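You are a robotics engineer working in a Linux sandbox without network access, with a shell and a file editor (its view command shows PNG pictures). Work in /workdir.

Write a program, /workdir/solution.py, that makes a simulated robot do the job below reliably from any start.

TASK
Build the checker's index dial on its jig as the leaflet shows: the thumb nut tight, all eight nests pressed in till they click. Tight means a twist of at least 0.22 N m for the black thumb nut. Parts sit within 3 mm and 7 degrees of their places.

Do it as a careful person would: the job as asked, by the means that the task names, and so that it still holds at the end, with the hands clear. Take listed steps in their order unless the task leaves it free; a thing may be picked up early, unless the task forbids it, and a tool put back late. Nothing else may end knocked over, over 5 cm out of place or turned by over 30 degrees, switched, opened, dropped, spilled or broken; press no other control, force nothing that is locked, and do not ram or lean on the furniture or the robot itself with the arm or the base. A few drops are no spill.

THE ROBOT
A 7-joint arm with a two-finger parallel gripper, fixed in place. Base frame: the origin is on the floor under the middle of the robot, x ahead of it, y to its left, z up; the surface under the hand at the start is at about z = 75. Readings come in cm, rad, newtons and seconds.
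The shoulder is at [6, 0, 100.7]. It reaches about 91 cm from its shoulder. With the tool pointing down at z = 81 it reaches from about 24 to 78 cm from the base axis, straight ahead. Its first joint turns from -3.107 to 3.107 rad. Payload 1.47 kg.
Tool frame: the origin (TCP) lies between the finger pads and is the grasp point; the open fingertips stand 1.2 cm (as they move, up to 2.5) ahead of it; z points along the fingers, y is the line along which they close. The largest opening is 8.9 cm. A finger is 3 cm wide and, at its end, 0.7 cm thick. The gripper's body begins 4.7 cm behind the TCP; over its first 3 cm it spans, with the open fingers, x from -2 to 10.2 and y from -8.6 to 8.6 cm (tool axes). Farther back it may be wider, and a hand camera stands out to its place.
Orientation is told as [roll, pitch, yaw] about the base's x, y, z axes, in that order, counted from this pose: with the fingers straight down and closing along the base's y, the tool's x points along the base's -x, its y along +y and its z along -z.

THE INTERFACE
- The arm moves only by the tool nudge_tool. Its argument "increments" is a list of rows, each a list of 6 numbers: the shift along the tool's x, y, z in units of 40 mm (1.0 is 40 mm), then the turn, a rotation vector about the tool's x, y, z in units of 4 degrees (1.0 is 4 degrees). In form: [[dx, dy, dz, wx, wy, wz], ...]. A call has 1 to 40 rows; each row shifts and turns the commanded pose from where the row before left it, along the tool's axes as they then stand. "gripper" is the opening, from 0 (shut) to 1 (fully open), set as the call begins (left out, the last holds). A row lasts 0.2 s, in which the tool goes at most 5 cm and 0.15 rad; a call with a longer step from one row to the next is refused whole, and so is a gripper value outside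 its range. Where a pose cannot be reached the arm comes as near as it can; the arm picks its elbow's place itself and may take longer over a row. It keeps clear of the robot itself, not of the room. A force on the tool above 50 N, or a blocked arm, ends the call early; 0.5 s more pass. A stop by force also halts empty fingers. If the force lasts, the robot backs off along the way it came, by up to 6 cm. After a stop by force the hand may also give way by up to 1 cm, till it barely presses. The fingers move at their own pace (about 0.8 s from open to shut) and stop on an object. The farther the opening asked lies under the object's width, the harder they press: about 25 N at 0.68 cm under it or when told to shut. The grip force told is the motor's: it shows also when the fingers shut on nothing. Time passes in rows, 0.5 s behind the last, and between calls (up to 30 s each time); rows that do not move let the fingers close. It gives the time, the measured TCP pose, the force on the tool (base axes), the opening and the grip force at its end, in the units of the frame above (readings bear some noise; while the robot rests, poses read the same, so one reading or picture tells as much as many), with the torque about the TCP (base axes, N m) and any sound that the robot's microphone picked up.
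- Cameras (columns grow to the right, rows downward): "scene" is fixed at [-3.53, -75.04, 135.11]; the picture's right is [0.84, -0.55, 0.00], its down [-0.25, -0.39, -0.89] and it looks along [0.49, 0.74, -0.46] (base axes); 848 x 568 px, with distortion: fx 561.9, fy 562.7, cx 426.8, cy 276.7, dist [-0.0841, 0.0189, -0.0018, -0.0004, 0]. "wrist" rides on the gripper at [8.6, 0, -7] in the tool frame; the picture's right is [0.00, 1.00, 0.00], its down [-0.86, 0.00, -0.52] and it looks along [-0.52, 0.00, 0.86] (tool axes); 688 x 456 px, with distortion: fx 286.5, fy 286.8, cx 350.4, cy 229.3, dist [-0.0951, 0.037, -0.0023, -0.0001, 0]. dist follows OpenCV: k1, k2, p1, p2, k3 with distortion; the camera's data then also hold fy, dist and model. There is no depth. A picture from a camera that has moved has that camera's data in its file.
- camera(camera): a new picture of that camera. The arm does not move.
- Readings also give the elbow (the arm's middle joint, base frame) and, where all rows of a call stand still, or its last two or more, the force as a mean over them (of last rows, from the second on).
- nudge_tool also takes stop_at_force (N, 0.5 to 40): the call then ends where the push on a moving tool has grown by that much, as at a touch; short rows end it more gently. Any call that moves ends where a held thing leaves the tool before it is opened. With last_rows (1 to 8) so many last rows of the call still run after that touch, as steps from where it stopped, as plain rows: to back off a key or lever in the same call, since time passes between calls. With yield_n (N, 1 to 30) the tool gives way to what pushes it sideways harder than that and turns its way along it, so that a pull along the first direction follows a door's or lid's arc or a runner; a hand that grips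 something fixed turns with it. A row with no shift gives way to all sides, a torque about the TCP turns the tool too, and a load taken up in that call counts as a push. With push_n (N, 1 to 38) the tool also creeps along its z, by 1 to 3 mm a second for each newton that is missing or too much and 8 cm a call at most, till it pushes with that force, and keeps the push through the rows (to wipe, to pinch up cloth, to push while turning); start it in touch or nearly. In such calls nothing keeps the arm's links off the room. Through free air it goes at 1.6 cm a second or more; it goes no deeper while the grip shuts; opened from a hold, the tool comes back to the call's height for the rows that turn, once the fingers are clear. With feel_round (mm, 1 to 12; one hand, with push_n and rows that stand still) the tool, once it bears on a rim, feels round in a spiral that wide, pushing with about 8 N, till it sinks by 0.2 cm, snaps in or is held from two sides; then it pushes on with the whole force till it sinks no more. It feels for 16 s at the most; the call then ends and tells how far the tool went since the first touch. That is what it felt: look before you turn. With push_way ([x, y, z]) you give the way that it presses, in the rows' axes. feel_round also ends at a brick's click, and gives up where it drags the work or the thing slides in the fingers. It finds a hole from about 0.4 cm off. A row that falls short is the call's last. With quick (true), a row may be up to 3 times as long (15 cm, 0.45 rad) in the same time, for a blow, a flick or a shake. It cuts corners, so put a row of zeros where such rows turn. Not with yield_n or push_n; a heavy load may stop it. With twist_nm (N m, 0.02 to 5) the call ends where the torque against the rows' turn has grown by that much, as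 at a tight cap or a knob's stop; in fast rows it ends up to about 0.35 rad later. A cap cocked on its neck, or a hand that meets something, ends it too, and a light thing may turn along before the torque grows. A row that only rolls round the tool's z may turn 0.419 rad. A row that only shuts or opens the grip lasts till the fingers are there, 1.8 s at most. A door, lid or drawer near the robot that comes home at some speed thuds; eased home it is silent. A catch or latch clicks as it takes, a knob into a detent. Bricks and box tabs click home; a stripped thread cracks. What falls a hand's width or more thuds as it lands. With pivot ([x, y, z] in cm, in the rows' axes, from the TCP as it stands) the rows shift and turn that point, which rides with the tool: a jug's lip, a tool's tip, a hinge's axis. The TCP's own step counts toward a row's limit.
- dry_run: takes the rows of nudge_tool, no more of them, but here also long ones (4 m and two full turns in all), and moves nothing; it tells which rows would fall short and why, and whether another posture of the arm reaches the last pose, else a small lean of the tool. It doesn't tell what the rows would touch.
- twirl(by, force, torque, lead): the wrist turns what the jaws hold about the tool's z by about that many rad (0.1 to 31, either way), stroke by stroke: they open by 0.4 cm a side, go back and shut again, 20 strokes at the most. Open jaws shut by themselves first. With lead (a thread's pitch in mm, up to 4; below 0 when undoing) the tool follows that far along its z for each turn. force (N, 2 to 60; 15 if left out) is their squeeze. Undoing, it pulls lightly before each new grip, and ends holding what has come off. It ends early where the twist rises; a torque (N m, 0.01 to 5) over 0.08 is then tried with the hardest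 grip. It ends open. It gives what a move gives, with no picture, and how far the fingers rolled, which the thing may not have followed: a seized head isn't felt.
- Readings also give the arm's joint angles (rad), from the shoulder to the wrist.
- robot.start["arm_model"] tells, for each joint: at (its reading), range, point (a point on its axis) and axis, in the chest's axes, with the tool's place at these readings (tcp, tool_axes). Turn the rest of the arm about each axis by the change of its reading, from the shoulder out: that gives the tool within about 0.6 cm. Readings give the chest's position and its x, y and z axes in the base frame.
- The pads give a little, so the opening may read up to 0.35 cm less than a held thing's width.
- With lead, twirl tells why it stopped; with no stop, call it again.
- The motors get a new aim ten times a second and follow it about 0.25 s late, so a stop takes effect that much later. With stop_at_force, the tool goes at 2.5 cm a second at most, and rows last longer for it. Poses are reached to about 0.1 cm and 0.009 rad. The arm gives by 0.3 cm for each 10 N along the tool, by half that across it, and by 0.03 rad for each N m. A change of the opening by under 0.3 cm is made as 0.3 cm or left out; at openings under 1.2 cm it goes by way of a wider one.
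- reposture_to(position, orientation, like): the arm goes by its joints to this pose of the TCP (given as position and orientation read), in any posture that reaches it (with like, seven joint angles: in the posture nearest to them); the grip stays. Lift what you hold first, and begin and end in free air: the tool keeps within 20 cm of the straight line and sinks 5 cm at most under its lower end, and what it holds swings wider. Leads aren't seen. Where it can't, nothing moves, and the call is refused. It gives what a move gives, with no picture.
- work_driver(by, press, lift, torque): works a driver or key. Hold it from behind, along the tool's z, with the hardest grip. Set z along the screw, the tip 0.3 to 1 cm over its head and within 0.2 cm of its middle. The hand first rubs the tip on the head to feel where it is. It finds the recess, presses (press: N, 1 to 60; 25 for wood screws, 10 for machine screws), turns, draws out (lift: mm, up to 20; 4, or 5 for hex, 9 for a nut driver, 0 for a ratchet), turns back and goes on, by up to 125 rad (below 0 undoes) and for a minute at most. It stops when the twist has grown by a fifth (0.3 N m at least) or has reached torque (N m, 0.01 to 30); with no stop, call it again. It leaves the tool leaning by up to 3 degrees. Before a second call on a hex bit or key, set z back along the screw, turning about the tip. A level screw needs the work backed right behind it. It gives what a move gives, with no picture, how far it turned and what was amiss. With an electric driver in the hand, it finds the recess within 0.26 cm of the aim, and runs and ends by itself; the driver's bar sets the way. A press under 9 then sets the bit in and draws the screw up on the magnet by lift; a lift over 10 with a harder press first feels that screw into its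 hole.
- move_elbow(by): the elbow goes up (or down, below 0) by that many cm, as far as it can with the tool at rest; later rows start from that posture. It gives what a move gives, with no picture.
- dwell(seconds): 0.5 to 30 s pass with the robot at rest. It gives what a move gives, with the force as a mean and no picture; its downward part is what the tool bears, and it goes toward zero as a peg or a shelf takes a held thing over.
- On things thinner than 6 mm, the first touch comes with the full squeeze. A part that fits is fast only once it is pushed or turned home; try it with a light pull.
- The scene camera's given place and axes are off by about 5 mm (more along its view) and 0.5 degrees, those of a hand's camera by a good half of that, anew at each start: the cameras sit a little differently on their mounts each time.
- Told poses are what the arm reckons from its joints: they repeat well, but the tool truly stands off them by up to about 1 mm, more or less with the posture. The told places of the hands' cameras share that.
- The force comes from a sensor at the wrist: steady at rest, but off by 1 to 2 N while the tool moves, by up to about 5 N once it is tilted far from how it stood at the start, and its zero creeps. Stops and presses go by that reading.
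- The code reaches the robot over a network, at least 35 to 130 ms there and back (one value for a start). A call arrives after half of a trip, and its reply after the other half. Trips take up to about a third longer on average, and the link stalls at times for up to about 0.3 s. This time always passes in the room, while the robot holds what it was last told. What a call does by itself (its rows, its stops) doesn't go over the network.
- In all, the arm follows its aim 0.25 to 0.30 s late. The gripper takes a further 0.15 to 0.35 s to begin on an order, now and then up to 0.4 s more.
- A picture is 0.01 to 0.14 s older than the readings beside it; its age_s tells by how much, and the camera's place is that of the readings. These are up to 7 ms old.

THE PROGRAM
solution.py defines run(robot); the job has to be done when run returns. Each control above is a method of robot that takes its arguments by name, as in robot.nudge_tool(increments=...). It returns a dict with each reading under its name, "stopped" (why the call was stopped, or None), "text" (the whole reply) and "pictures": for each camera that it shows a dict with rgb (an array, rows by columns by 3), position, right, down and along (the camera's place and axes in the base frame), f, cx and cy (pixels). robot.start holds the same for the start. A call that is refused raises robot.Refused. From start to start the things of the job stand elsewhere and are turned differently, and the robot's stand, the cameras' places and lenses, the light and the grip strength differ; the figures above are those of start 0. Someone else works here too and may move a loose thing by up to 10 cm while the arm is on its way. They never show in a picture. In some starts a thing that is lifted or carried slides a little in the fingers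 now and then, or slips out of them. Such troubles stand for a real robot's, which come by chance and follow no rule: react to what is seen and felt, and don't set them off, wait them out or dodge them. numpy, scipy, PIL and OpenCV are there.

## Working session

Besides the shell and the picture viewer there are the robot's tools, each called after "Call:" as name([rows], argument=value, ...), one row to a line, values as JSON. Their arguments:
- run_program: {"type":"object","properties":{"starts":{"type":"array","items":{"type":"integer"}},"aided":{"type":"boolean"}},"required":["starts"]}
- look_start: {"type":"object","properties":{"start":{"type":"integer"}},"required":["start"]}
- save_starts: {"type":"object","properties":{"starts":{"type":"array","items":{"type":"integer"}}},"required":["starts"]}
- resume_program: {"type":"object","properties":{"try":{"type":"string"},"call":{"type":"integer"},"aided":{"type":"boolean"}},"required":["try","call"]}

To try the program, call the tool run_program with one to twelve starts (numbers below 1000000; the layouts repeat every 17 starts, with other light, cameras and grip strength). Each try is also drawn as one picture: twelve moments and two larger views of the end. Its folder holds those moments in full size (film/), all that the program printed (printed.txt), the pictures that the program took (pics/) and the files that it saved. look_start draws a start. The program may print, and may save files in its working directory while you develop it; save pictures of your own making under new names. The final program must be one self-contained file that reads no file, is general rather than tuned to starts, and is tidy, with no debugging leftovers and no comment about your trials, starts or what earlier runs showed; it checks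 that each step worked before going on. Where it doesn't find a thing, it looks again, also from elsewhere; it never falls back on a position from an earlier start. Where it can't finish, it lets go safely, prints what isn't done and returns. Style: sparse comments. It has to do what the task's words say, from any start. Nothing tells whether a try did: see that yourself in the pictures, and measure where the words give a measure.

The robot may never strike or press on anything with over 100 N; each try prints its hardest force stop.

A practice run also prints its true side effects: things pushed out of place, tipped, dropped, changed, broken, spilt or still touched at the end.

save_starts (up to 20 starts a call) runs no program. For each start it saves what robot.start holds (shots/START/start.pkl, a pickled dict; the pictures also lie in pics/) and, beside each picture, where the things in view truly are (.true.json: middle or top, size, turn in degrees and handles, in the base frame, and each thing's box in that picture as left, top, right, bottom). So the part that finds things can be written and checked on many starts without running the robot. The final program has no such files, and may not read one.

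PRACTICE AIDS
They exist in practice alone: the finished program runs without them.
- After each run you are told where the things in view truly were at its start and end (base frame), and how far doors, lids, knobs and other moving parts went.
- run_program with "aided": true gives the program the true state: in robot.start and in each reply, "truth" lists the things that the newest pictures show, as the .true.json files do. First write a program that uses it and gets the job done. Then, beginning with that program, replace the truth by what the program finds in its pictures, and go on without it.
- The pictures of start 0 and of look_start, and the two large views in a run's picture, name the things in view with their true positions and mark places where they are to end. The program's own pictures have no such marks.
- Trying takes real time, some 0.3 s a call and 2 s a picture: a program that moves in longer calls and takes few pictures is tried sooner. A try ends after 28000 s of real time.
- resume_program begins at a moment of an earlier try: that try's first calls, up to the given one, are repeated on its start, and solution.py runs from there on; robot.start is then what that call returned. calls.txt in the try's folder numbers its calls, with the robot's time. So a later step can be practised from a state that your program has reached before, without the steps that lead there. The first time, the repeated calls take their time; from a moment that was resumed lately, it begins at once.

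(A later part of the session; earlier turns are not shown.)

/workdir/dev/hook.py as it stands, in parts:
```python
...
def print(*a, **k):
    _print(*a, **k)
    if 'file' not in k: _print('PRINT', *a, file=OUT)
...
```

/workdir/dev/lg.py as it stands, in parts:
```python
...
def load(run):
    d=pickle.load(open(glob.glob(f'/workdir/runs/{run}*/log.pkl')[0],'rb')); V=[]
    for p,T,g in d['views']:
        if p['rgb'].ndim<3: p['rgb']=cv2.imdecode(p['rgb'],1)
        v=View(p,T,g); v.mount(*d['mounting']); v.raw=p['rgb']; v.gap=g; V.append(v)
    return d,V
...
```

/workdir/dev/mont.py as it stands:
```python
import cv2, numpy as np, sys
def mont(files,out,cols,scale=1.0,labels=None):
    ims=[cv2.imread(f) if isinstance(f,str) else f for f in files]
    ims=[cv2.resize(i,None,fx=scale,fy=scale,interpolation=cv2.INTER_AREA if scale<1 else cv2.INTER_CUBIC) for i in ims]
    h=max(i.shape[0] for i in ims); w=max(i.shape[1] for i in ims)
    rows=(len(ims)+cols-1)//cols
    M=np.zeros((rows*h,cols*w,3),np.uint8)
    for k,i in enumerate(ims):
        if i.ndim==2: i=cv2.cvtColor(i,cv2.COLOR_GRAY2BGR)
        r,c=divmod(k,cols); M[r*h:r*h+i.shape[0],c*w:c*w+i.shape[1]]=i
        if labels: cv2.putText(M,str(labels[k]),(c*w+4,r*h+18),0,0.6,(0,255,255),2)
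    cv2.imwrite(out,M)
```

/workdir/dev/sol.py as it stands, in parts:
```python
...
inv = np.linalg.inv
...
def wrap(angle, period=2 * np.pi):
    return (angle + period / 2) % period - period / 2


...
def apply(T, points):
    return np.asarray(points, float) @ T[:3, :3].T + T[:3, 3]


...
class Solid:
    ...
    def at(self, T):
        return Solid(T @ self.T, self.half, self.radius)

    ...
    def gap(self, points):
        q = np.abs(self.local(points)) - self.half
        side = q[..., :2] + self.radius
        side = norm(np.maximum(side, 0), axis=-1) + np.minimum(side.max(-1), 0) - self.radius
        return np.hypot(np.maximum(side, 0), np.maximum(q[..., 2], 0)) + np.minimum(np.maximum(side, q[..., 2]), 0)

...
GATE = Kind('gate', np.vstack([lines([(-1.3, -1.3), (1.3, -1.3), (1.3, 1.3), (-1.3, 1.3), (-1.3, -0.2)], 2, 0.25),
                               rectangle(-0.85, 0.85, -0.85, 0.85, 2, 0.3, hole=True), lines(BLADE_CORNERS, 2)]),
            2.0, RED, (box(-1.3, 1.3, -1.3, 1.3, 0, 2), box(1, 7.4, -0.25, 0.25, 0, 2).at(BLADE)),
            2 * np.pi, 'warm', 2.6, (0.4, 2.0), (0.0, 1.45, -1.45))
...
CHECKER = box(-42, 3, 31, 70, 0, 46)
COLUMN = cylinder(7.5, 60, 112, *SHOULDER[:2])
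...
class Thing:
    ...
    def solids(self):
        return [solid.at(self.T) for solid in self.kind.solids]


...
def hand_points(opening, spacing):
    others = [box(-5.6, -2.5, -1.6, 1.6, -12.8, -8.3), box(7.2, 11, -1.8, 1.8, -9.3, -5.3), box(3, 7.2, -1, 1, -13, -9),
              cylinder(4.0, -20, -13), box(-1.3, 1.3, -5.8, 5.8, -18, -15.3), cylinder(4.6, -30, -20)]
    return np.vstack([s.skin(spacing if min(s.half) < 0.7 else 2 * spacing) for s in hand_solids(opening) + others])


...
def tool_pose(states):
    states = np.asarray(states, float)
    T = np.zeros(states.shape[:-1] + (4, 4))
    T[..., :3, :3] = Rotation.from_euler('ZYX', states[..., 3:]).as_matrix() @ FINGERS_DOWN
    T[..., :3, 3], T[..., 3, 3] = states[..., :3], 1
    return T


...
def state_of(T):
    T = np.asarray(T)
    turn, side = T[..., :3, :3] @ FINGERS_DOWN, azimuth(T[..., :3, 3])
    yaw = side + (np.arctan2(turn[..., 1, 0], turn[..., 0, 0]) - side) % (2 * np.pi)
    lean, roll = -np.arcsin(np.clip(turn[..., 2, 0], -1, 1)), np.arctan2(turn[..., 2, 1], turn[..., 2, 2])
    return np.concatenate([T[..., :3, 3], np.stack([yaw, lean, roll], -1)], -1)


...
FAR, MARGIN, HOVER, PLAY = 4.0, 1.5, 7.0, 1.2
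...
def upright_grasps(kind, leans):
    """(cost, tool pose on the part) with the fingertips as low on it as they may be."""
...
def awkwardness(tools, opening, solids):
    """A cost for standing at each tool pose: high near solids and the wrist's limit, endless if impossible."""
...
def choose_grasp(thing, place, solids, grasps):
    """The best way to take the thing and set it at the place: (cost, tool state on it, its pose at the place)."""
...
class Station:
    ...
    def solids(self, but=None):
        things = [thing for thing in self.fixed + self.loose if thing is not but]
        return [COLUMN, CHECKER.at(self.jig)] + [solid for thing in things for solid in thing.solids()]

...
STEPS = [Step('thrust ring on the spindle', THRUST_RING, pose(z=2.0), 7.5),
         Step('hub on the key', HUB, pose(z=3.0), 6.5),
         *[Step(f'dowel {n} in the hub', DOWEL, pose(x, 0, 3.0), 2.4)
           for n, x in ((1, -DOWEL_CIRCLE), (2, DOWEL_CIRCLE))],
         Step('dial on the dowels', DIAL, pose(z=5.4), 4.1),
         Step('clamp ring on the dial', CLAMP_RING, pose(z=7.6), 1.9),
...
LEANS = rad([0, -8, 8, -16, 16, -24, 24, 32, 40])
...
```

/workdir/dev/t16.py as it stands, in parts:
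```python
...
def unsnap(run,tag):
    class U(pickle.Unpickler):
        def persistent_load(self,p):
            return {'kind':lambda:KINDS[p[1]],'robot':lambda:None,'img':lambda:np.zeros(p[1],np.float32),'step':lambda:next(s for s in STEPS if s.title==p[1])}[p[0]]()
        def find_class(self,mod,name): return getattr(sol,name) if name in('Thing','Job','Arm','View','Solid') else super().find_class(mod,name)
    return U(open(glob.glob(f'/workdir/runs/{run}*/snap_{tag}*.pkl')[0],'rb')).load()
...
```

View /workdir/dev/o.png

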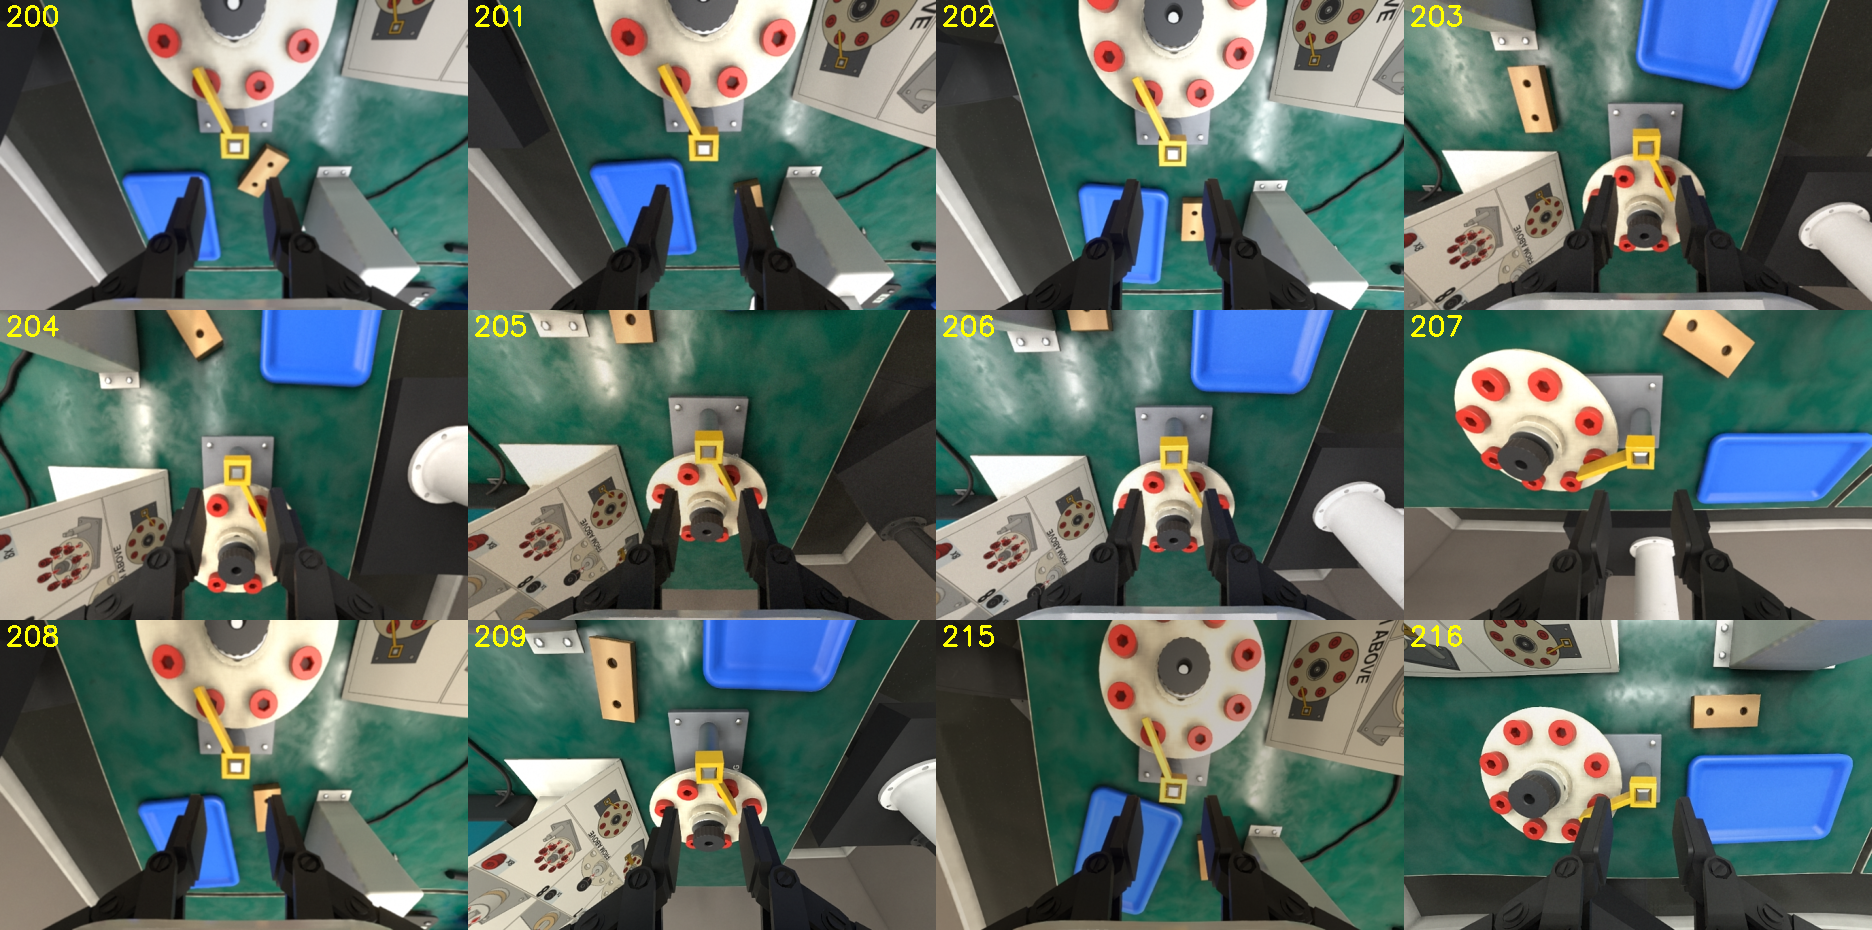

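```bash
cd /workdir && ls runs/044_start216 runs/044_start216/film && cat runs/044_start216/printed.txt | tail -20 && sed -n 1100,1690p solution.py
```

```text
runs/044_start216:
calls.txt
film
film.png
pics
printed.txt
solution.py

runs/044_start216/film:
00_0s.png
01_33s.png
02_56s.png
03_118s.png
04_169s.png
05_228s.png
06_322s.png
07_401s.png
08_642s.png
09_885s.png
10_981s.png
11_1114s.png
thrust ring on the spindle: the fingers did not close on the part
The index dial is built.
        for radius, height in ((30, 35), (33, 43), (27, 29)):
            views += self.sweep(radius, height)
            score, self.jig = search(views, JIG, pose(z=BENCH), (10, 80, -60, 70), cell=0.35, count=1)[0]
            if score < 0.5:
                continue
            self.find_furniture(views)
            close = self.circle_jig()
            for group in (close, close + views):
                self.arm.mounting, self.jig, share = calibrate(group, self.jig)
            for view in close + views:
                view.mount(*self.arm.mounting)
            if share > 0.6:
                self.find_furniture(views + close)
                return views + close
        raise GiveUp('the jig was not found')

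    def circle_jig(self):
        middle, outline = apply(self.jig, [4.5, 0, 1.2]), apply(self.jig, JIG.outline[:, :3])
        stations = [(20, 30), (100, 22), (180, 24), (260, 22), (340, 24)]
        views = []
        for turn, reach in stations[::1 if self.arm.state[3] - azimuth(self.arm.state) < np.pi else -1]:
            def worth(view):
                return view.sees(outline).mean() * np.exp(-abs(state_of(view.tool)[3] - azimuth(middle) - rad(turn)))
            views.append(self.look(middle, reach, worth, margin=1.5))
        return [view for view in views if view]

    def find_furniture(self, views):
        _, leaflet = search(views, LEAFLET, self.jig, (-45, 20, 0, 26), yaws=rad(np.arange(-8, 8.1)), count=1)[0]
        _, mast = search(views, MAST, self.jig, (12, 45, 5, 28), yaws=[0], count=1)[0]
        self.fixed[:3] = Thing(JIG, self.jig), Thing(LEAFLET, leaflet), Thing(MAST, mast)

    def cover(self, views, times):
        """Adds pictures, from other places each time, till every spot of the bench shows in that many."""
        views, screens = list(views), self.screens()
        spots = plane_grid(self.jig, (-44, 47, -17, 25), 1.0, 3.0).reshape(-1, 3)
        spots = spots[np.min([s.gap(spots) for thing in self.fixed for s in thing.solids()], axis=0) > 1.5]
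        spots = spots[norm(spots - SHOULDER, axis=1) < 90]

        def shown(view):
            sight = view.T[:3, 3] - spots
            return view.sees(spots, screens) & (norm(sight, axis=1) < np.minimum(46, sight[:, 2] / 0.78))

        def worth(view):
            fresh = min([distance(view.T, other.T) / 10 for other in views] + [1])
            return fresh * ((shown(view) & (counts < times)).sum() - 2)
        counts = sum(map(shown, views), np.zeros(len(spots), int))
        while (counts < times).any():
            near = (norm(spots[counts < times, None] - spots, axis=2) < 16) & (counts < times)
            pull = np.exp(-norm(spots[counts < times] - self.arm.state[:3], axis=1) / 60)
            near = near[np.argmax(near.sum(1) * pull)]
            view = self.look(spots[near].mean(0), self.random.uniform(30, 38), worth)
            views += [view] if view else []
            counts += shown(view) if view and (shown(view) & (counts < times)).any() else near
        return views

    def survey(self, wanted, views=()):
        """Looks over the whole bench and lists the loose things that stand flat on it."""
        self.set_jaws(FULL_OPENING)
        views = self.cover(views, 1)
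        self.first_views = self.first_views or views
        self.loose = []
        for kind, count in wanted.items():
            self.loose += self.identify(views, kind, count)
        return views

    def identify(self, views, kind, count):
        if kind is DOWEL:
            blocks = [thing for thing in self.loose if thing.kind is BLOCK]
            return [Thing(DOWEL, block.T @ pose(x, 0, 0.5)) for block in blocks for x in (-2.2, 2.2)]
        known = [solid for thing in self.fixed + self.loose for solid in thing.solids()]
        frame, found = raised(self.jig, 0.3 if kind is NEST else 0), []
        for score, T in search(views, kind, frame, BENCH_AREA, [s.grown(0.3) for s in known], count=count + 14):
            floors = [thing.solids()[0] for thing in self.loose if thing.kind is TRAY]
            T[2, 3] = BENCH + 0.3 * any(floor.gap(T[:3, 3]) < 0.1 for floor in floors)
            T, share = fit(views, kind, T, (0.5, 0.5, 0, 0, 0, 0.1 * bool(kind.period)), (3, 2), known)
            if score > 0.3 and share > 0.5 and has_colour(face_colour(views, kind, T, known), kind.colour):
                found.append((score * share, dial_by_its_dowel_holes(views, T) if kind is DIAL else T))
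        return [Thing(kind, T) for _, T in sorted(found, key=lambda hit: -hit[0])[:count]]

    def novelty(self, merit, kind, T):
        """What is left of a fit's merit beyond the edges that were there before anything fell."""
        solids = self.solids()
        views = nearest_views(self.first_views, apply(T, kind.middle) + UP, solids)
        return merit - 0.8 * max(agreement(views, kind, T, solids), 0)

    def suspects(self, kind, views, hooks):
        """(merit, pose) for the places where the pictures seem to show a fallen part; the best first."""
        solids = self.solids()
        low, high = (grounded(plane_grid(self.jig, BENCH_AREA, z, 0.25), solids) for z in (1, 20))
        points = np.vstack([ground[fresh & coloured(views, kind, ground + height * UP, solids)] + 0.5 * UP
                            for ground, fresh in ((low, True), (high, (high > low).any(-1)))
                            for height in (0.5, kind.level - 0.05)])
        centres = patches(points[self.in_the_open(kind, points)], max(kind.radius, 2.5))
        starts = [search_resting(views, kind, centre, solids) for centre in centres]
        starts += [search_hanging(views, kind, hook, solids) for hook in hooks]
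        hits = [fit_tumbled(views, kind, start, solids) for start in starts]
        hits = [(self.novelty(merit, kind, T), T) for merit, T in hits if merit > 0.2 and self.plausible(kind, T)]
        return sorted((hit for hit in hits if hit[0] > 0.12), key=lambda hit: -hit[0])

    def find_stray(self, kind, views, hooks):
        """Looks for a part that has fallen anywhere and in any way. The hooks are points where it may have caught."""
        tried, seen = [], []
        for _, T in self.suspects(kind, self.cover(views + self.circle_jig(), 2), hooks):
            if len(tried) == 5 or any(rank > 0.35 for rank, _ in seen):
                break
            if all(distance(T, other) > 3 for other in tried):
                tried.append(T)
                merit, thing = self.inspect(kind, T)
                merit = merit > 0.3 and self.novelty(merit, kind, thing.T)
                if merit > 0.22:
                    seen.append((merit - 0.04 * self.times_found(thing), thing))
        _, thing = max(seen, key=lambda hit: hit[0], default=(0, None))
        self.strays += [thing.middle] if thing else []
        return thing

    def times_found(self, thing):
        return sum(norm(spot - thing.middle) < 1 for spot in self.strays)

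    def in_the_open(self, kind, points):
        """Which points are over the bench, but not over the leaflet, the mast or a mounted part of that kind."""
        u, v, _ = np.moveaxis(apply(inv(self.jig), points), -1, 0)
        taken = [solid.grown(0.4) for thing in self.fixed if thing.kind in (LEAFLET, MAST, kind)
                 for solid in thing.solids()]
        return (u > -44.5) & (u < 48.5) & (v > -19.6) & (grounded(points, taken)[..., 2] == BENCH)

    def plausible(self, kind, T):
        """Whether the part would be in the open there, and not inside another loose thing."""
        point = apply(T, kind.middle) + 0.3 * UP
        return self.in_the_open(kind, point) and all(s.gap(point) > -0.2 for t in self.loose for s in t.solids())

    def inspect(self, kind, T):
        """Looks closely, from three sides, at a part that lies about there. Gives the fit's merit and the thing."""
        views, solids, middle = [], self.solids(), apply(T, kind.middle)
        around = middle + (kind.radius + 1) * circle(1, 0, n=8)[:, :3] + UP

        def worth(view):
            sight = unit(view.T[:3, 3] - middle)
            fresh = min([norm(sight - unit(other.T[:3, 3] - middle)) for other in views] + [0.7])
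            return view.sees(around, solids).mean() ** 2 * sight[2] * fresh
        for _ in range(3):
            views += filter(None, [self.look(middle, 19 + kind.radius, worth) or self.look(middle, 30, worth)])
        merit, T = fit_tumbled(views, kind, [T] + search_resting(views, kind, middle, solids), solids)
        if T is None or not self.plausible(kind, T):
            return 0.0, None
        if kind in TWO_FACED and T[2, 2] < 0:
            T = flipped(kind, T)
        if kind is DIAL:
            T = dial_by_its_dowel_holes(views, T)
        flat = pose(*grounded(T[:3, 3], [s for s in solids if s.half[:2].min() > 4]), yaw_of(T))
        if tilt_of(T) < rad(4) and distance(T, flat) < 0.25:
            return merit, Thing(kind, flat, stray=kind is DOWEL)
        return merit, Thing(kind, T, stray=True)


# ---------------------------------------------------------------- the job

@dataclass
class Step:
    title: str
    kind: Kind
    place: np.ndarray           # in the jig's frame
    entry: float                # how far over its place the part may first touch


STEPS = [Step('thrust ring on the spindle', THRUST_RING, pose(z=2.0), 7.5),
         Step('hub on the key', HUB, pose(z=3.0), 6.5),
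         *[Step(f'dowel {n} in the hub', DOWEL, pose(x, 0, 3.0), 2.4)
           for n, x in ((1, -DOWEL_CIRCLE), (2, DOWEL_CIRCLE))],
         Step('dial on the dowels', DIAL, pose(z=5.4), 4.1),
         Step('clamp ring on the dial', CLAMP_RING, pose(z=7.6), 1.9),
         Step('thumb nut tight', NUT, pose(z=8.6), 0.9),
         *[Step(f'nest {n} clicked in', NEST, pose(*place, 5.4), 0.8) for n, place in enumerate(NEST_PLACES, 1)],
         Step('gate on the post', GATE, pose(POST, 0, 7.8), 2.2)]
LEANS = rad([0, -8, 8, -16, 16, -24, 24, 32, 40])
CARRY = BENCH + 13


def persist(title, action, mend=lambda: False):
    """Tries the action till it works. Between the attempts mend is called, which may find the work done."""
    for attempt in range(8):
        try:
            if not (attempt and mend()):
                action()
            return
        except Trouble as trouble:
            print(f'{title}: {trouble}')
    raise GiveUp(f'{title} failed again and again')


class Job(Station):
    def __init__(self, robot):
        super().__init__(Arm(robot))
        self.left = list(STEPS)
        self.origin = None          # the held thing as it stood before
        self.astray = False         # whether the present step's part may be anywhere

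    def build(self):
        persist('finding the parts', lambda: self.survey(self.wanted(), self.find_jig()))
        while self.left:
            step, self.astray, self.arm.sounds = self.left[0], False, ''
            persist(step.title, lambda: self.mount(step), lambda: self.recover(step))
            self.left.pop(0)

    def stand_down(self):
        """Lets go of whatever is held and takes the hand away from the work."""
        try:
            self.put_back()
            if self.fixed:
                self.travel(self.rest())
        except (Trouble, self.arm.robot.Refused):
            if self.holding():
                self.lower(BENCH)
                self.release()

    def wanted(self):
        kinds = [step.kind for step in self.left] + [TRAY, BLOCK]
        order = TRAY, DIAL, HUB, THRUST_RING, GATE, BLOCK, DOWEL, NEST, CLAMP_RING, NUT
        return {kind: kinds.count(kind) for kind in order if kind in kinds}

    def place_of(self, step):
        if step.kind is NEST:
            dial = next(thing.T for thing in self.fixed if thing.kind is DIAL)
            return self.jig @ pose(yaw=wrap(yaw_of(inv(self.jig) @ dial), np.pi)) @ step.place
        return self.jig @ step.place

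    def recover(self, step):
        """Frees the hand and finds the parts anew. True if the step's part turns out to sit at its place."""
        kind, place = step.kind, self.place_of(step)
        self.put_back()
        if self.astray and kind is not NUT and self.confirm(kind, place):
            return True
        before = [thing.T for thing in self.loose if thing.kind is kind and not thing.stray]
        views = self.survey(self.wanted())
        if self.astray:
            new = [thing for thing in self.loose if thing.kind is kind and kind is not DOWEL
                   and all(distance(thing.T, T) > 0.7 for T in before)]
            merit = 0
            if len(new) == 1:
                self.loose.remove(new[0])
                merit, thing = self.inspect(kind, new[0].T)
            if merit < 0.45:
                hooks = [apply(place, kind.middle + z * UP) for z in np.arange(0.8, step.entry + 1, 2)]
                thing = self.find_stray(kind, views, hooks)
            self.loose += [thing] if thing else []
        return False

    def mount(self, step):
        things = [thing for thing in self.loose if thing.kind is step.kind]
        for thing in sorted(things, key=lambda thing: (not thing.stray, distance(thing.T, self.jig))):
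            place = self.take(thing, self.place_of(step))
            if self.held:
                break
        else:
            self.astray = True
            raise Trouble(f'no {step.kind.name} is in sight')
        self.arm.sounds = ''
        if step.kind is NUT:
            self.screw_on(place)
        else:
            self.insert(place, step.entry)
        self.release()
        if not self.confirm(step.kind, place):
            raise Trouble('the part is not at its place')

    # -- taking

    def take(self, thing, place):
        """Picks the thing up in a grip that suits the place. Gives the pose that it is to have there."""
        for _ in range(5):
            if thing.stray and self.times_found(thing) > 2:
                way = None
            elif thing.lies and thing.kind is not DOWEL:
                way = choose_turn(thing, self.free_spots(thing), self.solids(but=thing))
            else:
                (cost, state, target), thing.T = self.direct_way(thing, thing.T, place)
                if cost < np.inf:
                    self.pick(thing, state)
                    return target
                way = None
            thing = self.shift(thing, *way or self.way_closer(thing, place))
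        raise Trouble('the part cannot be taken')

    def direct_way(self, thing, T, place):
        """The best grasp for the thing at that pose, and the pose, which for a lying dowel tells its upper end."""
        kind, solids = thing.kind, self.solids(but=thing)
        if Thing(kind, T).lies:
            ends = Thing(kind, T), Thing(kind, flipped(kind, T))
            ways = [(choose_grasp(end, place, solids, lying_grasps(end)), end.T) for end in ends]
            return min(ways, key=lambda way: way[0][0])
        leans = {NUT: LEANS[:1], DOWEL: LEANS}.get(kind, LEANS[:7])
        return choose_grasp(Thing(kind, T), place, solids, upright_grasps(kind, leans)), T

    def free_spots(self, thing):
        """Spots on the bench with room for the thing, in easy reach; the best first."""
        spots = plane_grid(self.jig, (-38, 42, -13, 7), 0, 3.0).reshape(-1, 3)
        room = np.min([solid.gap(spots + 0.5 * UP) for solid in self.solids(but=thing)], axis=0) - thing.kind.radius
        stretch = np.maximum(np.abs(norm((spots - SHOULDER)[:, :2], axis=1) - 45) - 10, 0)
        order = np.argsort(0.02 * norm(spots - thing.middle, axis=1) + 0.5 * stretch - np.minimum(room, 5))
        return spots[order[room[order] > 1]][:20]

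    def way_closer(self, thing, place):
        """A grasp and a free spot for a thing that is too far off or lies awkwardly."""
        kind, solids, spots = thing.kind, self.solids(but=thing), self.free_spots(thing)
        attitude, grasps = np.eye(4), odd_grasps(thing, solids, self.random)
        if thing.lies:
            attitude[:3, :3] = (pose(pitch=np.pi / 2) if kind is DOWEL else thing.T)[:3, :3]
            attitude[2, 3] = 0.3 - apply(attitude, kind.rims[:, :3])[:, 2].min()
        elif not thing.stray:
            grasps = [*upright_grasps(kind, LEANS), *grasps]
        for spot, yaw in product(spots[::2], rad([0, 90, 180, 270])):
            cost, state, spot = choose_grasp(thing, pose(*spot, yaw_of(self.jig) + yaw) @ attitude, solids, grasps)
            if cost < np.inf and (choose_turn(Thing(kind, spot), spots, solids) if thing.lies and kind is not DOWEL
                                  else self.direct_way(thing, spot, place)[0][0] < np.inf):
                return state, spot
        raise Trouble('there is no room for the hand')

    def shift(self, thing, state, spot):
        """Moves the thing to the spot and looks how it has come to rest there."""
        self.pick(thing, state)
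        if not self.held:
            raise Trouble('the part is not where it was')
        self.set_down(spot)
        merit, thing = self.inspect(thing.kind, spot)
        if merit < 0.33:
            raise Trouble('the part is not where it was set down')
        self.loose.append(thing)
        return thing

    def pick(self, thing, state):
        """Takes the thing and lifts it. Nothing is held after reaching for a dowel that is no longer there."""
        arm, kind = self.arm, thing.kind
        grasp = inv(thing.T) @ tool_pose(state)
        width = span(kind, grasp)
        self.set_jaws(width + PLAY)
        self.travel(above(state, HOVER))
        if not thing.stray:
            self.sight(thing)
        state = state_of(thing.T @ grasp)
        reached = arm.move(above(state, 4.5)) and arm.move(state, 0.3, stop_at_force=5)
        if reached and kind is DOWEL and thing.lies:
            reached = arm.move(above(state, -0.5), 0.05, stop_at_force=4)
        if not reached:
            if not thing.stray or arm.state[2] > state[2] + 0.25:
                raise Trouble('the fingers met something')
            arm.move(above(arm.aim, 0.1))
        arm.grip(width - 0.8)
        if kind is DOWEL and arm.gap < 0.3:
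            self.release()
            self.astray |= thing.stray
            self.loose.remove(thing)
            return
        T, share, screens = thing.T, 1, self.screens()
        hidden = any(s.hides(apply(arm.tool, arm.lens), apply(T, kind.level * UP)) for s in screens)
        if not (hidden or thing.stray or kind is DOWEL):
            T, share = fit([arm.picture()], kind, T, (0.1, 0.1, 0, 0, 0, 0.05 * bool(kind.period)), (6, 3, 2), screens)
        if abs(arm.gap - width) > 0.4 or share < 0.4:
            raise Trouble('the fingers did not close on the part')
        self.loose.remove(thing)
        self.held, self.origin, self.astray = Thing(kind, inv(arm.tool) @ T), replace(thing, T=T), True
        self.held.T[1, 3] -= self.held.middle[1]
        if kind is NUT and norm((T - self.jig)[:2, 3]) < 0.6:
            self.unscrew()
        if not (arm.move(above(arm.aim, 2.5), 0.5, stop_at_force=20) and arm.move(above(arm.aim, HOVER - 2.5), 2)):
            raise Trouble('the part could not be lifted')

    def sight(self, thing):
        """Takes a close picture of the thing and corrects its pose."""
        views, screens = [self.arm.picture()], self.screens()
        base = thing
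        if thing.kind is DOWEL:
            base = next(other for other in self.loose if other.kind is BLOCK)
        kind, half = base.kind, base.kind.radius + 1.5
        yaws = rad([-6, 0, 6] if kind.period else [0])
        guesses = [base.T, search(views, kind, base.T, (-half, half, -half, half), screens, yaws, 1, 0.1)[0][1]]
        spread = 0.4, 0.4, 0, 0, 0, 0.08 * bool(kind.period)
        fits = [fit(views, kind, guess, spread, (6, 4, 3, 2), screens) for guess in guesses]
        T, share = max(fits, key=lambda hit: hit[1])
        if share < 0.55 or kind is DIAL and abs(yaw_of(inv(T) @ dial_by_its_dowel_holes(views, T))) > 0.1:
            raise Trouble('the part is not where it was')
        thing.T, base.T = T @ inv(base.T) @ thing.T, T

    def check_grip(self):
        """Looks at the held thing and follows it if it has slid in the fingers."""
        arm = self.arm
        if not self.holding():
            raise Trouble('the part slipped out of the fingers')
        if tilt_of(arm.tool @ self.held.T) > rad(5):
            return
        T, share = pose_in_hand(arm.picture(), self.held.kind, arm.tool @ self.held.T)
        if share > 0.5:
            self.held.T = inv(arm.tool) @ T
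            self.held.T[1, 3] = 0

    # -- setting

    def goal_for(self, place):
        return state_of(place @ inv(self.held.T))

    def hover(self, place, least=CARRY):
        self.travel(above(self.goal_for(place), max(least - place[2, 3], HOVER)))
        self.check_grip()
        return self.goal_for(place)

    def insert(self, place, entry):
        lowest = self.goal_for(place)[2] + self.held.kind.drop
        for _ in range(3):
            goal = self.hover(place)
            self.arm.move(above(goal, entry + 0.6), 2)
            if self.slide_home(goal, max(lowest - goal[2], 0) if self.held.kind.drop else 0):
                return
            self.draw_out()
        raise Trouble('the part does not go in')

    def lower(self, height):
        self.arm.move(np.r_[self.arm.aim[:2], height, self.arm.aim[3:]], 0.1, stop_at_force=6)

    def slide_home(self, goal, drop):
        """Lowers the held thing till it is that far over its seat, and feels for the way in wherever it catches."""
        arm = self.arm
        for _ in range(3):
            start = arm.state[2]
            self.lower(goal[2] + (drop or -0.7))
            if self.holding() and arm.state[2] > goal[2] + drop + 0.2:
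                arm.press(14, feel_round=4)
            off = arm.state - goal
            if not self.holding() or norm(off[:2]) > 0.6:
                return False
            if off[2] < drop + 0.2:
                return off[2] > -0.6
            if arm.state[2] > start - 0.3:
                return False
        return False

    def touch(self, kind, place, entry):
        """Lowers the shut fingertips on the part's top. Gives how far over its seat they meet it."""
        arm = self.arm
        self.set_jaws(0)
        top = raised(place, kind.level + fingertip(0))
        tools = [top @ tool_pose([0, 0, 0, yaw, 0, 0]) @ pose(offset)
                 for yaw in rad(np.arange(0, 360, 15)) for offset in kind.offsets]
        cost, states = awkwardness(tools, 0, self.solids())
        goal = states[np.argmin(cost + 0.2 * effort(states, arm.aim))]
        self.travel(above(goal, HOVER))
        arm.move(above(goal, entry + 0.7), 2)
        self.lower(goal[2] - 0.8)
        return arm.state[2] - goal[2]

    def click_in(self, place):
        """Presses on the nest till it clicks."""
        arm = self.arm
        if -0.3 < self.touch(NEST, place, 0.8) < 0.7:
            for push in (24, 35):
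                if 'snap' not in arm.sounds:
                    arm.press(push)
        self.draw_out()
        self.set_jaws(FULL_OPENING)

    def draw_out(self):
        """Raises the hand straight up, clear of the spindle."""
        arm = self.arm
        lowest = apply(arm.tool, self.riding_points())[:, 2].min()
        if lowest < CARRY - 1:
            arm.move(above(arm.aim, 3), 0.5)
            arm.move(above(arm.aim, max(CARRY - lowest - 3, 0)), 1.5)

    def start_thread(self, place):
        """Sets the nut on the thread and turns it without letting go, till it withstands a light pull."""
        arm = self.arm
        for aside in ((0, 0), (0.2, 0), (-0.2, 0), (0, 0.2), (0, -0.2)):
            turn = azimuth(place[:3, 3]) + rad(300) - self.goal_for(place)[3]
            goal = self.hover(place @ pose(yaw=turn))
            goal[:2] += arm.tool[:2, :2] @ aside
            arm.move(above(goal, 1.6), 2)
            arm.move(above(goal, 0.3), 0.06, stop_at_force=4)
            arm.screw(rad(200), 5)
            arm.move(above(arm.aim, 0.15), 0.1)
            low = arm.state[2]
            arm.move(above(arm.aim, 0.6), 0.05, stop_at_force=5)
            if self.holding() and arm.state[2] < low + 0.2:
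                return
            self.draw_out()
        raise Trouble('the nut does not take the thread')

    def screw_on(self, place):
        """Turns the nut down its thread till it has twice withstood the torque."""
        arm = self.arm
        self.start_thread(place)
        self.held = None
        arm.grip(NUT.width + PLAY)
        turned = tight = 0
        for _ in range(8):
            self.lower(place[2, 3] + NUT.band[0] + fingertip(NUT.width) + 0.3)
            arm.twirl(12, NUT_TORQUE)
            turned += arm.reply['fingers rolled']
            tight += 'torque asked' in (arm.reply['stopped'] or '')
            if tight == 2 or arm.gap < 1:
                break
        if tight < 2:
            raise Trouble('the nut does not come tight')
        if turned < 15:
            raise Trouble('the nut has jammed on the thread')

    def unscrew(self):
        for _ in range(5):
            self.arm.twirl(-12, 1.0)
            if self.holding() and self.arm.gap < NUT.width + 0.3:
                return
        self.held = None
        raise Trouble('the nut does not come off')

    def release(self):
        if self.held:
            self.arm.grip(span(self.held.kind, inv(self.held.T)) + PLAY)
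        self.held = None
        self.arm.move(above(self.arm.aim, 3), 1)
        self.arm.move(above(self.arm.aim, 5))

    def set_down(self, spot):
        goal = self.hover(spot, BENCH)
        self.arm.move(above(goal, 2.5), 2)
        self.arm.move(above(goal, -0.4), 0.12, stop_at_force=4)
        self.release()

    def put_back(self):
        """Frees the hand: what it holds goes back to where it came from."""
        if self.holding():
            self.draw_out()
            self.set_down(self.origin.T)
            self.loose.append(self.origin)
            self.astray = self.origin.stray
        else:
            self.held = None
            self.arm.grip(min(self.arm.gap + PLAY, FULL_OPENING))
            self.draw_out()

    def confirm(self, kind, place):
        """Checks that the part sits at its place: a dowel by touch, a nest by its click, and all in a picture."""
        if kind is NEST and 'snap' not in self.arm.sounds:
            self.click_in(place)
        if kind is DOWEL:
            there = abs(self.touch(DOWEL, place, 2.4)) < 0.35
            self.draw_out()
        else:
            there = (kind is not NEST or 'snap' in self.arm.sounds) and self.seen_at(kind, place)
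        if there:
            self.fixed.append(Thing(kind, place))
            if kind in (NUT, NEST):
                self.follow_dial(self.arm.view)
        return there

    def seen_at(self, kind, place):
        points = apply(place, kind.top[:, :3])
        screens = [s.grown(-0.05) for thing in self.fixed for s in thing.solids()]
        view = self.arm.picture()
        for again in range(3):
            if again or view.sees(points, screens).mean() < 0.6:
                eye = view.T[:3, 3]
                view = self.look(points.mean(0), 20, lambda v: v.sees(points, screens).mean()
                                 * min(norm(v.T[:3, 3] - eye) / 15, 1) ** bool(again)) or view
            spread = 0.03, 0.03, 0.3, 0, 0, 0.03 * bool(kind.period)
            T, share = fit([view], kind, place, spread, (5, 3, 2), screens)
            # Only its colour tells the thrust ring from the bare flange under it.
            coloured_right = kind is not THRUST_RING or has_colour(face_colour([view], kind, T, screens), kind.colour)
            if share > 0.55 and coloured_right and norm((T - place)[:2, 3]) < 0.5 and -0.65 < (T - place)[2, 3] < 0.4:
                return True
        return False

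    def follow_dial(self, view):
        """The dial has some play on its dowels: its empty holes tell how it is turned now."""
        dial = next(thing for thing in self.fixed if thing.kind is DIAL)
        points = apply(dial.T, DIAL.outline[:, :3])
        bare = np.min([s.gap(points) for t in self.fixed if t.kind in (NEST, CLAMP_RING) for s in t.solids()], 0) > 0.2
        T, share = fit([view], replace(DIAL, outline=DIAL.outline[bare]), dial.T, (0.05, 0.05, 0, 0, 0, 0.02),
                       (6, 3, 2), self.screens())
        if share > 0.6:
            dial.T = T


def run(robot):
    job = Job(robot)
    try:
        job.build()
    except (GiveUp, robot.Refused) as reason:
        print(f'Stopping: {reason}')
    finally:
        job.stand_down()
        print('Not done: ' + '; '.join(step.title for step in job.left) if job.left else 'The index dial is built.')
```

View /workdir/runs/044_start216/film/11_1114s.png

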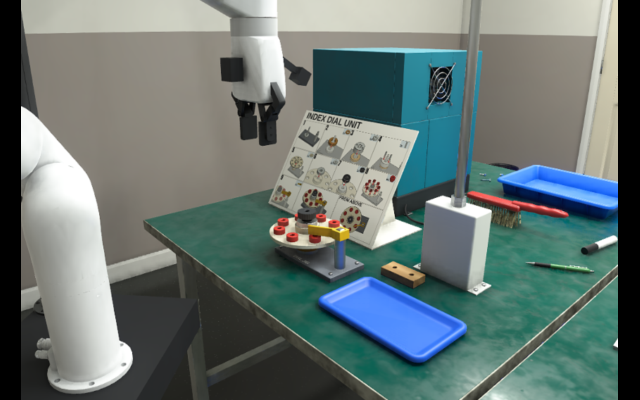

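```bash
cd /workdir && grep -c snap runs/044_start216/calls.txt; tail -5 runs/044_start216/calls.txt | cut -c1-300; cat dev/t40.py; cat dev/t16.py | head -60
```

```text
0
592 1109.7 s nudge_tool
593 1109.8 s camera
594 1111.1 s nudge_tool
595 1112.3 s nudge_tool
596 1113.6 s nudge_tool
from t16 import *
import os
seed=int(sys.argv[1]); rng=np.random.default_rng(seed)
runs=['029_start%d'%k for k in range(17,25)]
def lean_pose(kind):
    side=rng.integers(4); along=rng.uniform(-1,1); s=rng.uniform(1.05,1.9)*kind.radius; th=np.arcsin(1.2/s)
    edge=[pose(3.75+9*along,-4.95,0,-np.pi/2),pose(3.75+9*along,4.95,0,np.pi/2),pose(-5.93,4.5*along,0,np.pi),pose(13.45,4.5*along,0,0)][side]
    return edge@pose(s*np.cos(th),0,0,0,th)@pose(-kind.radius,0,0,rng.uniform(0,6.3))
t_end=time.time()+520
while time.time()<t_end:
    run=rng.choice(runs); step=rng.choice([0,1,2,2,3,3,5,6,9])
    j=unsnap(run,f'{step}_'); j.arm=FakeArm(j.arm); kind=j.left[0].kind; place=j.place_of(j.left[0])
    j.loose.remove(next(t for t in j.loose if t.kind is kind)); so=j.solids()
    for _ in range(100):
        if kind in (THRUST_RING,CLAMP_RING) or kind is HUB and rng.random()<.5: T=j.jig@lean_pose(kind); how='lean'
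        else:
            T=j.jig@pose(rng.uniform(-10,18),rng.uniform(-10,10),0,rng.uniform(0,6.3),np.pi/2)@pose(*-kind.middle); how='lie'
            sk=np.vstack([s.skin(.3) for s in Thing(kind,T).solids()]); g=grounded(sk*[1,1,0]+[0,0,75+rng.choice([2,9])],so)[:,2]
            if np.ptp(g)>0.01 or g[0]>82: continue
            T=raised(T,g[0]-sk[:,2].min())
        t=Thing(kind,T,True); sk=np.vstack([s.skin(.3) for s in t.solids()])
        if min(s.gap(sk).min() for s in so)>-0.08: break
    else: continue
    j.loose.append(t); t0=time.time(); res=None
    if t.lies and kind is not DOWEL:
        if choose_turn(t,j.free_spots(t),j.solids(but=t)): res='turn'
    elif j.direct_way(t,t.T,place)[0][0]<np.inf: res='direct'
    if not res:
        try: j.way_closer(t,place); res='closer'
        except Trouble: res='FAIL'+str(len(odd_grasps(t,j.solids(but=t),rng)))
    print(res,run[-2:],step,kind.name,how,apply(inv(j.jig)@t.T,[[0,0,0],[0,0,kind.level]]).round(1).tolist(),f'{time.time()-t0:.0f}s',flush=True)
from lg import *
import sol, pickle
KINDS={k.name:k for k in vars(sol).values() if isinstance(k,Kind)}
def unsnap(run,tag):
    class U(pickle.Unpickler):
        def persistent_load(self,p):
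            return {'kind':lambda:KINDS[p[1]],'robot':lambda:None,'img':lambda:np.zeros(p[1],np.float32),'step':lambda:next(s for s in STEPS if s.title==p[1])}[p[0]]()
        def find_class(self,mod,name): return getattr(sol,name) if name in('Thing','Job','Arm','View','Solid') else super().find_class(mod,name)
    return U(open(glob.glob(f'/workdir/runs/{run}*/snap_{tag}*.pkl')[0],'rb')).load()
class FakeArm:
    def __init__(s,a): s.__dict__.update(a.__dict__)
    def grip(s,g): s.gap=g
    def move(s,goal,*a,**k): s.aim=s.state=goal.copy(); s.tool=tool_pose(goal); print('  move',goal); return True
    glide=move
    def straighten(s): pass
    def picture(s): s.view=s.view.moved(s.tool); return s.view
if __name__=='__main__':
    j=unsnap('015_start20','2_'); j.arm=FakeArm(j.arm); j.trail=deque(maxlen=6); print(j.arm.aim)
    r=sol.route
    def rt(a,b,t,p,so):
        try: return r(a,b,t,p,so)
        except Trouble: print('FAIL',a,b,gaps(np.array([a,b]),p,so).round(1), np.degrees([a[3]-azimuth(a),b[3]-azimuth(b)]),norm(b[:2]-SHOULDER[:2])); raise
    sol.route=rt
    j.survey({})
```

```bash
cd /workdir && ls runs/*/snap_15_* | sed 's#/snap.*##' | tr '\n' ' '; cat dev/lg.py | head -40; cat dev/build.sh; ls -la dev/sol.py
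```

```text
runs/015_start19 runs/015_start21 runs/016_start17 runs/016_start20 runs/016_start22 runs/016_start23 runs/016_start24 runs/016_start25 runs/017_start18 runs/017_start25 runs/017_start26 runs/017_start28 runs/017_start28 runs/017_start29 runs/017_start30 runs/017_start32 runs/017_start33 runs/024_start17 runs/024_start27 runs/024_start31 runs/028_start9 runs/028_start9 runs/029_start17 runs/029_start18 runs/029_start19 runs/029_start20 runs/029_start21 runs/029_start22 runs/029_start23 runs/029_start24 runs/034_start21 runs/034_start21 runs/034_start21 runs/034_start21 runs/034_start21 runs/034_start21 runs/034_start21 runs/034_start21 import sys,glob,pickle,json,time; sys.path.insert(0,'/workdir/dev')
from sol import *
from mont import mont
np.set_printoptions(precision=3,suppress=True,linewidth=190)
def load(run):
    d=pickle.load(open(glob.glob(f'/workdir/runs/{run}*/log.pkl')[0],'rb')); V=[]
    for p,T,g in d['views']:
        if p['rgb'].ndim<3: p['rgb']=cv2.imdecode(p['rgb'],1)
        v=View(p,T,g); v.mount(*d['mounting']); v.raw=p['rgb']; v.gap=g; V.append(v)
    return d,V
def overlay(v,kind,T,half=None,zoom=4,reach=3,screens=(),size=None,gain=1,tum=False):
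    P=v.project(apply(T,kind.outline[:,:3])); c=(P.min(0)+P.max(0))/2
    half=half or (P.max(0)-P.min(0)).max()/2+12
    if size: zoom=size/2/half
    M=np.array([[zoom,0,zoom*(half-c[0])],[0,zoom,zoom*(half-c[1])]]); n=int(2*half*zoom)
    im=cv2.warpAffine(np.clip(255*(v.raw[...,::-1]/255.)**(1/gain),0,255).astype(np.uint8),M,(n,n),flags=cv2.INTER_CUBIC)
    pts,at,ac,good=v.trace(kind.all_edges if tum else kind.edges,T,reach,screens); P=v.project(apply(T,pts)); shown=range(len(P))
    f=lambda p:tuple((16*(M@np.r_[p,1])).round().astype(int))
    for i,a,g in zip(shown,at,good):
        cv2.circle(im,f(P[i]),24,(0,255,0),-1,cv2.LINE_AA,4)
        if g: cv2.circle(im,f(a),20,(0,0,255),-1,cv2.LINE_AA,4)
    return im
#!/bin/bash
cd /workdir; cat dev/src/*.py > dev/sol.py; cp dev/sol.py solution.py
[ "$1" = dev ] && cat dev/hook.py >> solution.py
python -m py_compile solution.py
-rw-r--r-- 1 agent agent 82216 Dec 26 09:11 dev/sol.py
```

```bash
cd /workdir && ls shots | tr '\n' ' '; python - <<'E'
import json,glob
f=sorted(glob.glob('/workdir/shots/11/**/*.true.json',recursive=True)); print(f)
d=json.load(open(f[0]))
print(json.dumps(d)[:2500])
E
```

```text
0 1 10 11 12 13 14 15 16 2 3 4 5 6 7 8 9 ['/workdir/shots/11/pics/000_scene.true.json', '/workdir/shots/11/pics/000_wrist.true.json']
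{"time_s": 0.0, "things": [{"name": "bronze thrust ring", "centre": [43.2, 47.6, 75.5], "size": [5.4, 5.4, 1.0], "yaw": -147.0, "tilt": 0, "foot_top_z": [75.0, 76.0], "box": [371, 300, 395, 319]}, {"name": "dial hub", "centre": [38.2, 56.1, 76.2], "size": [5.6, 5.6, 2.4], "yaw": 145.0, "tilt": 0, "foot_top_z": [75.0, 77.4], "box": [354, 271, 377, 293]}, {"name": "index dial", "centre": [23.3, 48.3, 76.1], "size": [17.0, 17.0, 2.2], "yaw": 55.0, "tilt": 0, "foot_top_z": [75.0, 77.2], "box": [261, 279, 335, 331]}, {"name": "steel clamp ring", "centre": [23.2, 69.4, 75.5], "size": [4.6, 4.6, 1.0], "yaw": -62.0, "tilt": 0, "foot_top_z": [75.0, 76.0], "box": [320, 243, 323, 253]}, {"name": "steel dowel", "centre": [68.6, 26.0, 77.4], "size": [0.8, 0.8, 3.8], "yaw": -34.0, "tilt": 0, "foot_top_z": [75.5, 79.3], "box": [493, 373, 498, 384]}, {"name": "steel dowel", "centre": [72.3, 23.6, 77.4], "size": [0.8, 0.8, 3.8], "yaw": -34.0, "tilt": 0, "foot_top_z": [75.5, 79.3], "box": [512, 383, 517, 395]}, {"name": "yellow reject gate", "centre": [70.1, 41.0, 76.0], "size": [8.1, 4.7, 2.0], "yaw": -172.0, "tilt": 0, "foot_top_z": [75.0, 77.0], "box": [482, 323, 514, 345]}, {"name": "red nest", "centre": [54.8, 18.0, 76.3], "size": [2.6, 2.6, 2.0], "yaw": -61.0, "tilt": 0, "foot_top_z": [75.3, 77.3], "box": [419, 403, 432, 419]}, {"name": "red nest", "centre": [57.3, 13.5, 76.3], "size": [2.6, 2.6, 2.0], "yaw": -61.0, "tilt": 0, "foot_top_z": [75.3, 77.3], "box": [430, 422, 444, 439]}, {"name": "red nest", "centre": [59.9, 9.0, 76.3], "size": [2.6, 2.6, 2.0], "yaw": -61.0, "tilt": 0, "foot_top_z": [75.3, 77.3], "box": [443, 443, 457, 459]}, {"name": "red nest", "centre": [62.5, 4.4, 76.3], "size": [2.6, 2.6, 2.0], "yaw": -61.0, "tilt": 0, "foot_top_z": [75.3, 77.3], "box": [456, 464,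 471, 481]}, {"name": "red nest", "centre": [59.5, 20.7, 76.3], "size": [2.6, 2.6, 2.0], "yaw": -61.0, "tilt": 0, "foot_top_z": [75.3, 77.3], "box": [443, 394, 456, 409]}, {"name": "red nest", "centre": [62.0, 16.1, 76.3], "size": [2.6, 2.6, 2.0], "yaw": -61.0, "tilt": 0, "foot_top_z": [75.3, 77.3], "box": [455, 413, 469, 428]}, {"name": "red nest", "centre": [64.6, 11.6, 76.3], "size": [2.6, 2.6, 2.0], "yaw": -61.0, "tilt": 0, "foot_top_z": [75.3, 77.3], "box": [468, 433, 483, 448]}, {"name": "red nest", "centre": [67.2, 7.1, 76.3], "size": [2.6, 2.6, 2.0], "yaw": -61.0, "tilt": 0, "foot_top_z": [75.3, 77.3], "box": [482, 453, 497, 469]}, {"name": "black thumb nut", "centre": [8.8, 57.7, 76
```

```bash
cd /workdir/dev && cat > t50.py <<'E'
from t16 import *
import os
old=sol.awkward_to_take
def new(thing, tools, width, solids):
    cost, states = awkwardness(tools, width + PLAY, solids + thing.solids())
    if np.isfinite(cost).any():
        blade = thing.solids()[1:] if thing.kind is GATE else []
        cost = np.maximum(cost, awkwardness(tools, width, solids + blade)[0])
    return cost, states
runs=['029_start17','029_start18','029_start19','029_start20','029_start21','029_start22','029_start23','029_start24','017_start25','017_start26','024_start27','017_start28','017_start29','017_start30','024_start31','017_start32','017_start33']
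for run in runs:
    try:
        j=unsnap(run,'15_')
    except Exception as e:
        print(run,'load',repr(e)[:80]); continue
    t=next((t for t in j.loose if t.kind is GATE),None)
    if t is None: print(run,'no gate'); continue
    place=j.jig@STEPS[-1].place
    out=[]
    for f,offs in ((old,(0,1.45,-1.45)),(new,(0,1.45,-1.45)),(new,(0,.6,-.6,1.45,-1.45))):
        sol.awkward_to_take=f; GATE.offsets=offs
        so=[COLUMN, CHECKER.at(j.jig)] + [s for th in j.fixed + j.loose if th is not t for s in th.solids()]
        c,st,tg=choose_grasp(Thing(GATE,t.T),place,so,upright_grasps(GATE,LEANS[:7]))
        if st is None: out.append('none'); continue
        g=inv(t.T)@tool_pose(st); sg=state_of(g)
        hp=apply(g,hand_points(2.6,.3)); bl=GATE.solids[1].gap(hp).min()
        out.append(f'c{c:.1f} xy{g[:2,3].round(1)} yaw{np.degrees(wrap(sg[3])):.0f} lean{np.degrees(sg[4]):.0f} blade{bl:.2f}')
    print(run[-2:],t.T[:2,3].round(0),' | '.join(out),flush=True)
E
timeout 550 python t50.py
```

```text
17 [ 61. -32.] c8.0 xy[-0.7  0. ] yaw-180 lean16 blade0.13 | c9.5 xy[-0.7  0. ] yaw-180 lean16 blade0.13 | c8.8 xy[-0.1  0. ] yaw-180 lean16 blade0.37
18 [52. 38.] c3.6 xy[0. 0.] yaw-180 lean-0 blade0.29 | c4.3 xy[ 1.4 -0. ] yaw-0 lean-0 blade0.99 | c3.7 xy[0.6 0. ] yaw0 lean-0 blade0.55
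19 [ 43. -43.] c3.3 xy[0. 0.] yaw-180 lean-0 blade0.29 | c4.1 xy[0. 0.] yaw-180 lean-0 blade0.29 | c3.6 xy[0.6 0. ] yaw-180 lean-0 blade0.55
20 [ 65. -25.] c7.7 xy[0.  1.8] yaw-90 lean-8 blade0.25 | c7.9 xy[0.  1.8] yaw-90 lean-8 blade0.25 | c7.9 xy[0.  1.8] yaw-90 lean-8 blade0.25
21 [70. 15.] c4.1 xy[0. 0.] yaw0 lean-0 blade0.29 | c4.4 xy[0. 0.] yaw0 lean-0 blade0.29 | c4.4 xy[0. 0.] yaw0 lean-0 blade0.29
22 [ 54. -37.] c5.8 xy[1.4 0. ] yaw-180 lean-0 blade0.99 | c5.8 xy[1.4 0. ] yaw-180 lean-0 blade0.99 | c5.7 xy[ 0.9 -0. ] yaw-180 lean-8 blade0.55
23 [ 59. -38.] c3.8 xy[0. 0.] yaw0 lean-0 blade0.29 | c4.6 xy[0. 0.] yaw0 lean-0 blade0.29 | c4.4 xy[0.6 0. ] yaw0 lean-0 blade0.55
24 [ 53. -31.] c3.3 xy[-0.  0.] yaw0 lean-0 blade0.29 | c4.1 xy[-0.  0.] yaw0 lean-0 blade0.29 | c3.6 xy[0.6 0. ] yaw0 lean-0 blade0.55
25 [51. 41.] c3.7 xy[0. 0.] yaw-180 lean-0 blade0.29 | c4.5 xy[0. 0.] yaw-180 lean-0 blade0.29 | c4.5 xy[0. 0.] yaw-180 lean-0 blade0.29
26 [ 54. -38.] c6.0 xy[-0.4  0. ] yaw0 lean-8 blade0.22 | c7.3 xy[-0.4  0. ] yaw0 lean-8 blade0.22 | c7.3 xy[-0.4  0. ] yaw0 lean-8 blade0.22
27 [ 59. -22.] c4.2 xy[0. 0.] yaw0 lean-0 blade0.29 | c4.9 xy[0. 0.] yaw0 lean-0 blade0.29 | c4.9 xy[0. 0.] yaw0 lean-0 blade0.29
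28 [68. 39.] c16.1 xy[-0.7  0. ] yaw0 lean16 blade-0.24 | none | none
29 [78. 21.] c12.3 xy[-0.   0.7] yaw-90 lean16 blade-0.10 | none | none
30 [73. 17.] c3.3 xy[0. 0.] yaw0 lean-0 blade0.29 | c4.1 xy[0. 0.] yaw0 lean-0 blade0.29 | c3.5 xy[0.6 0. ] yaw0 lean-0 blade0.55
31 [ 54. -35.] c3.7 xy[0. 0.] yaw0 lean-0 blade0.29 | c4.5 xy[0. 0.] yaw0 lean-0 blade0.29 | c4.1 xy[0.6 0. ] yaw0 lean-0 blade0.55
32 [75. 23.] c5.3 xy[ 0.4 -0. ] yaw0 lean8 blade0.30 | c5.9 xy[ 1.8 -0. ] yaw0 lean8 blade0.99 | c5.4 xy[ 0.9 -0. ] yaw0 lean8 blade0.55
33 [ 56. -51.] c6.0 xy[-0.4 -0. ] yaw-180 lean8 blade0.22 | c6.9 xy[-0.4 -0. ] yaw-180 lean8 blade0.22 | c6.9 xy[-0.4 -0. ] yaw-180 lean8 blade0.22
```

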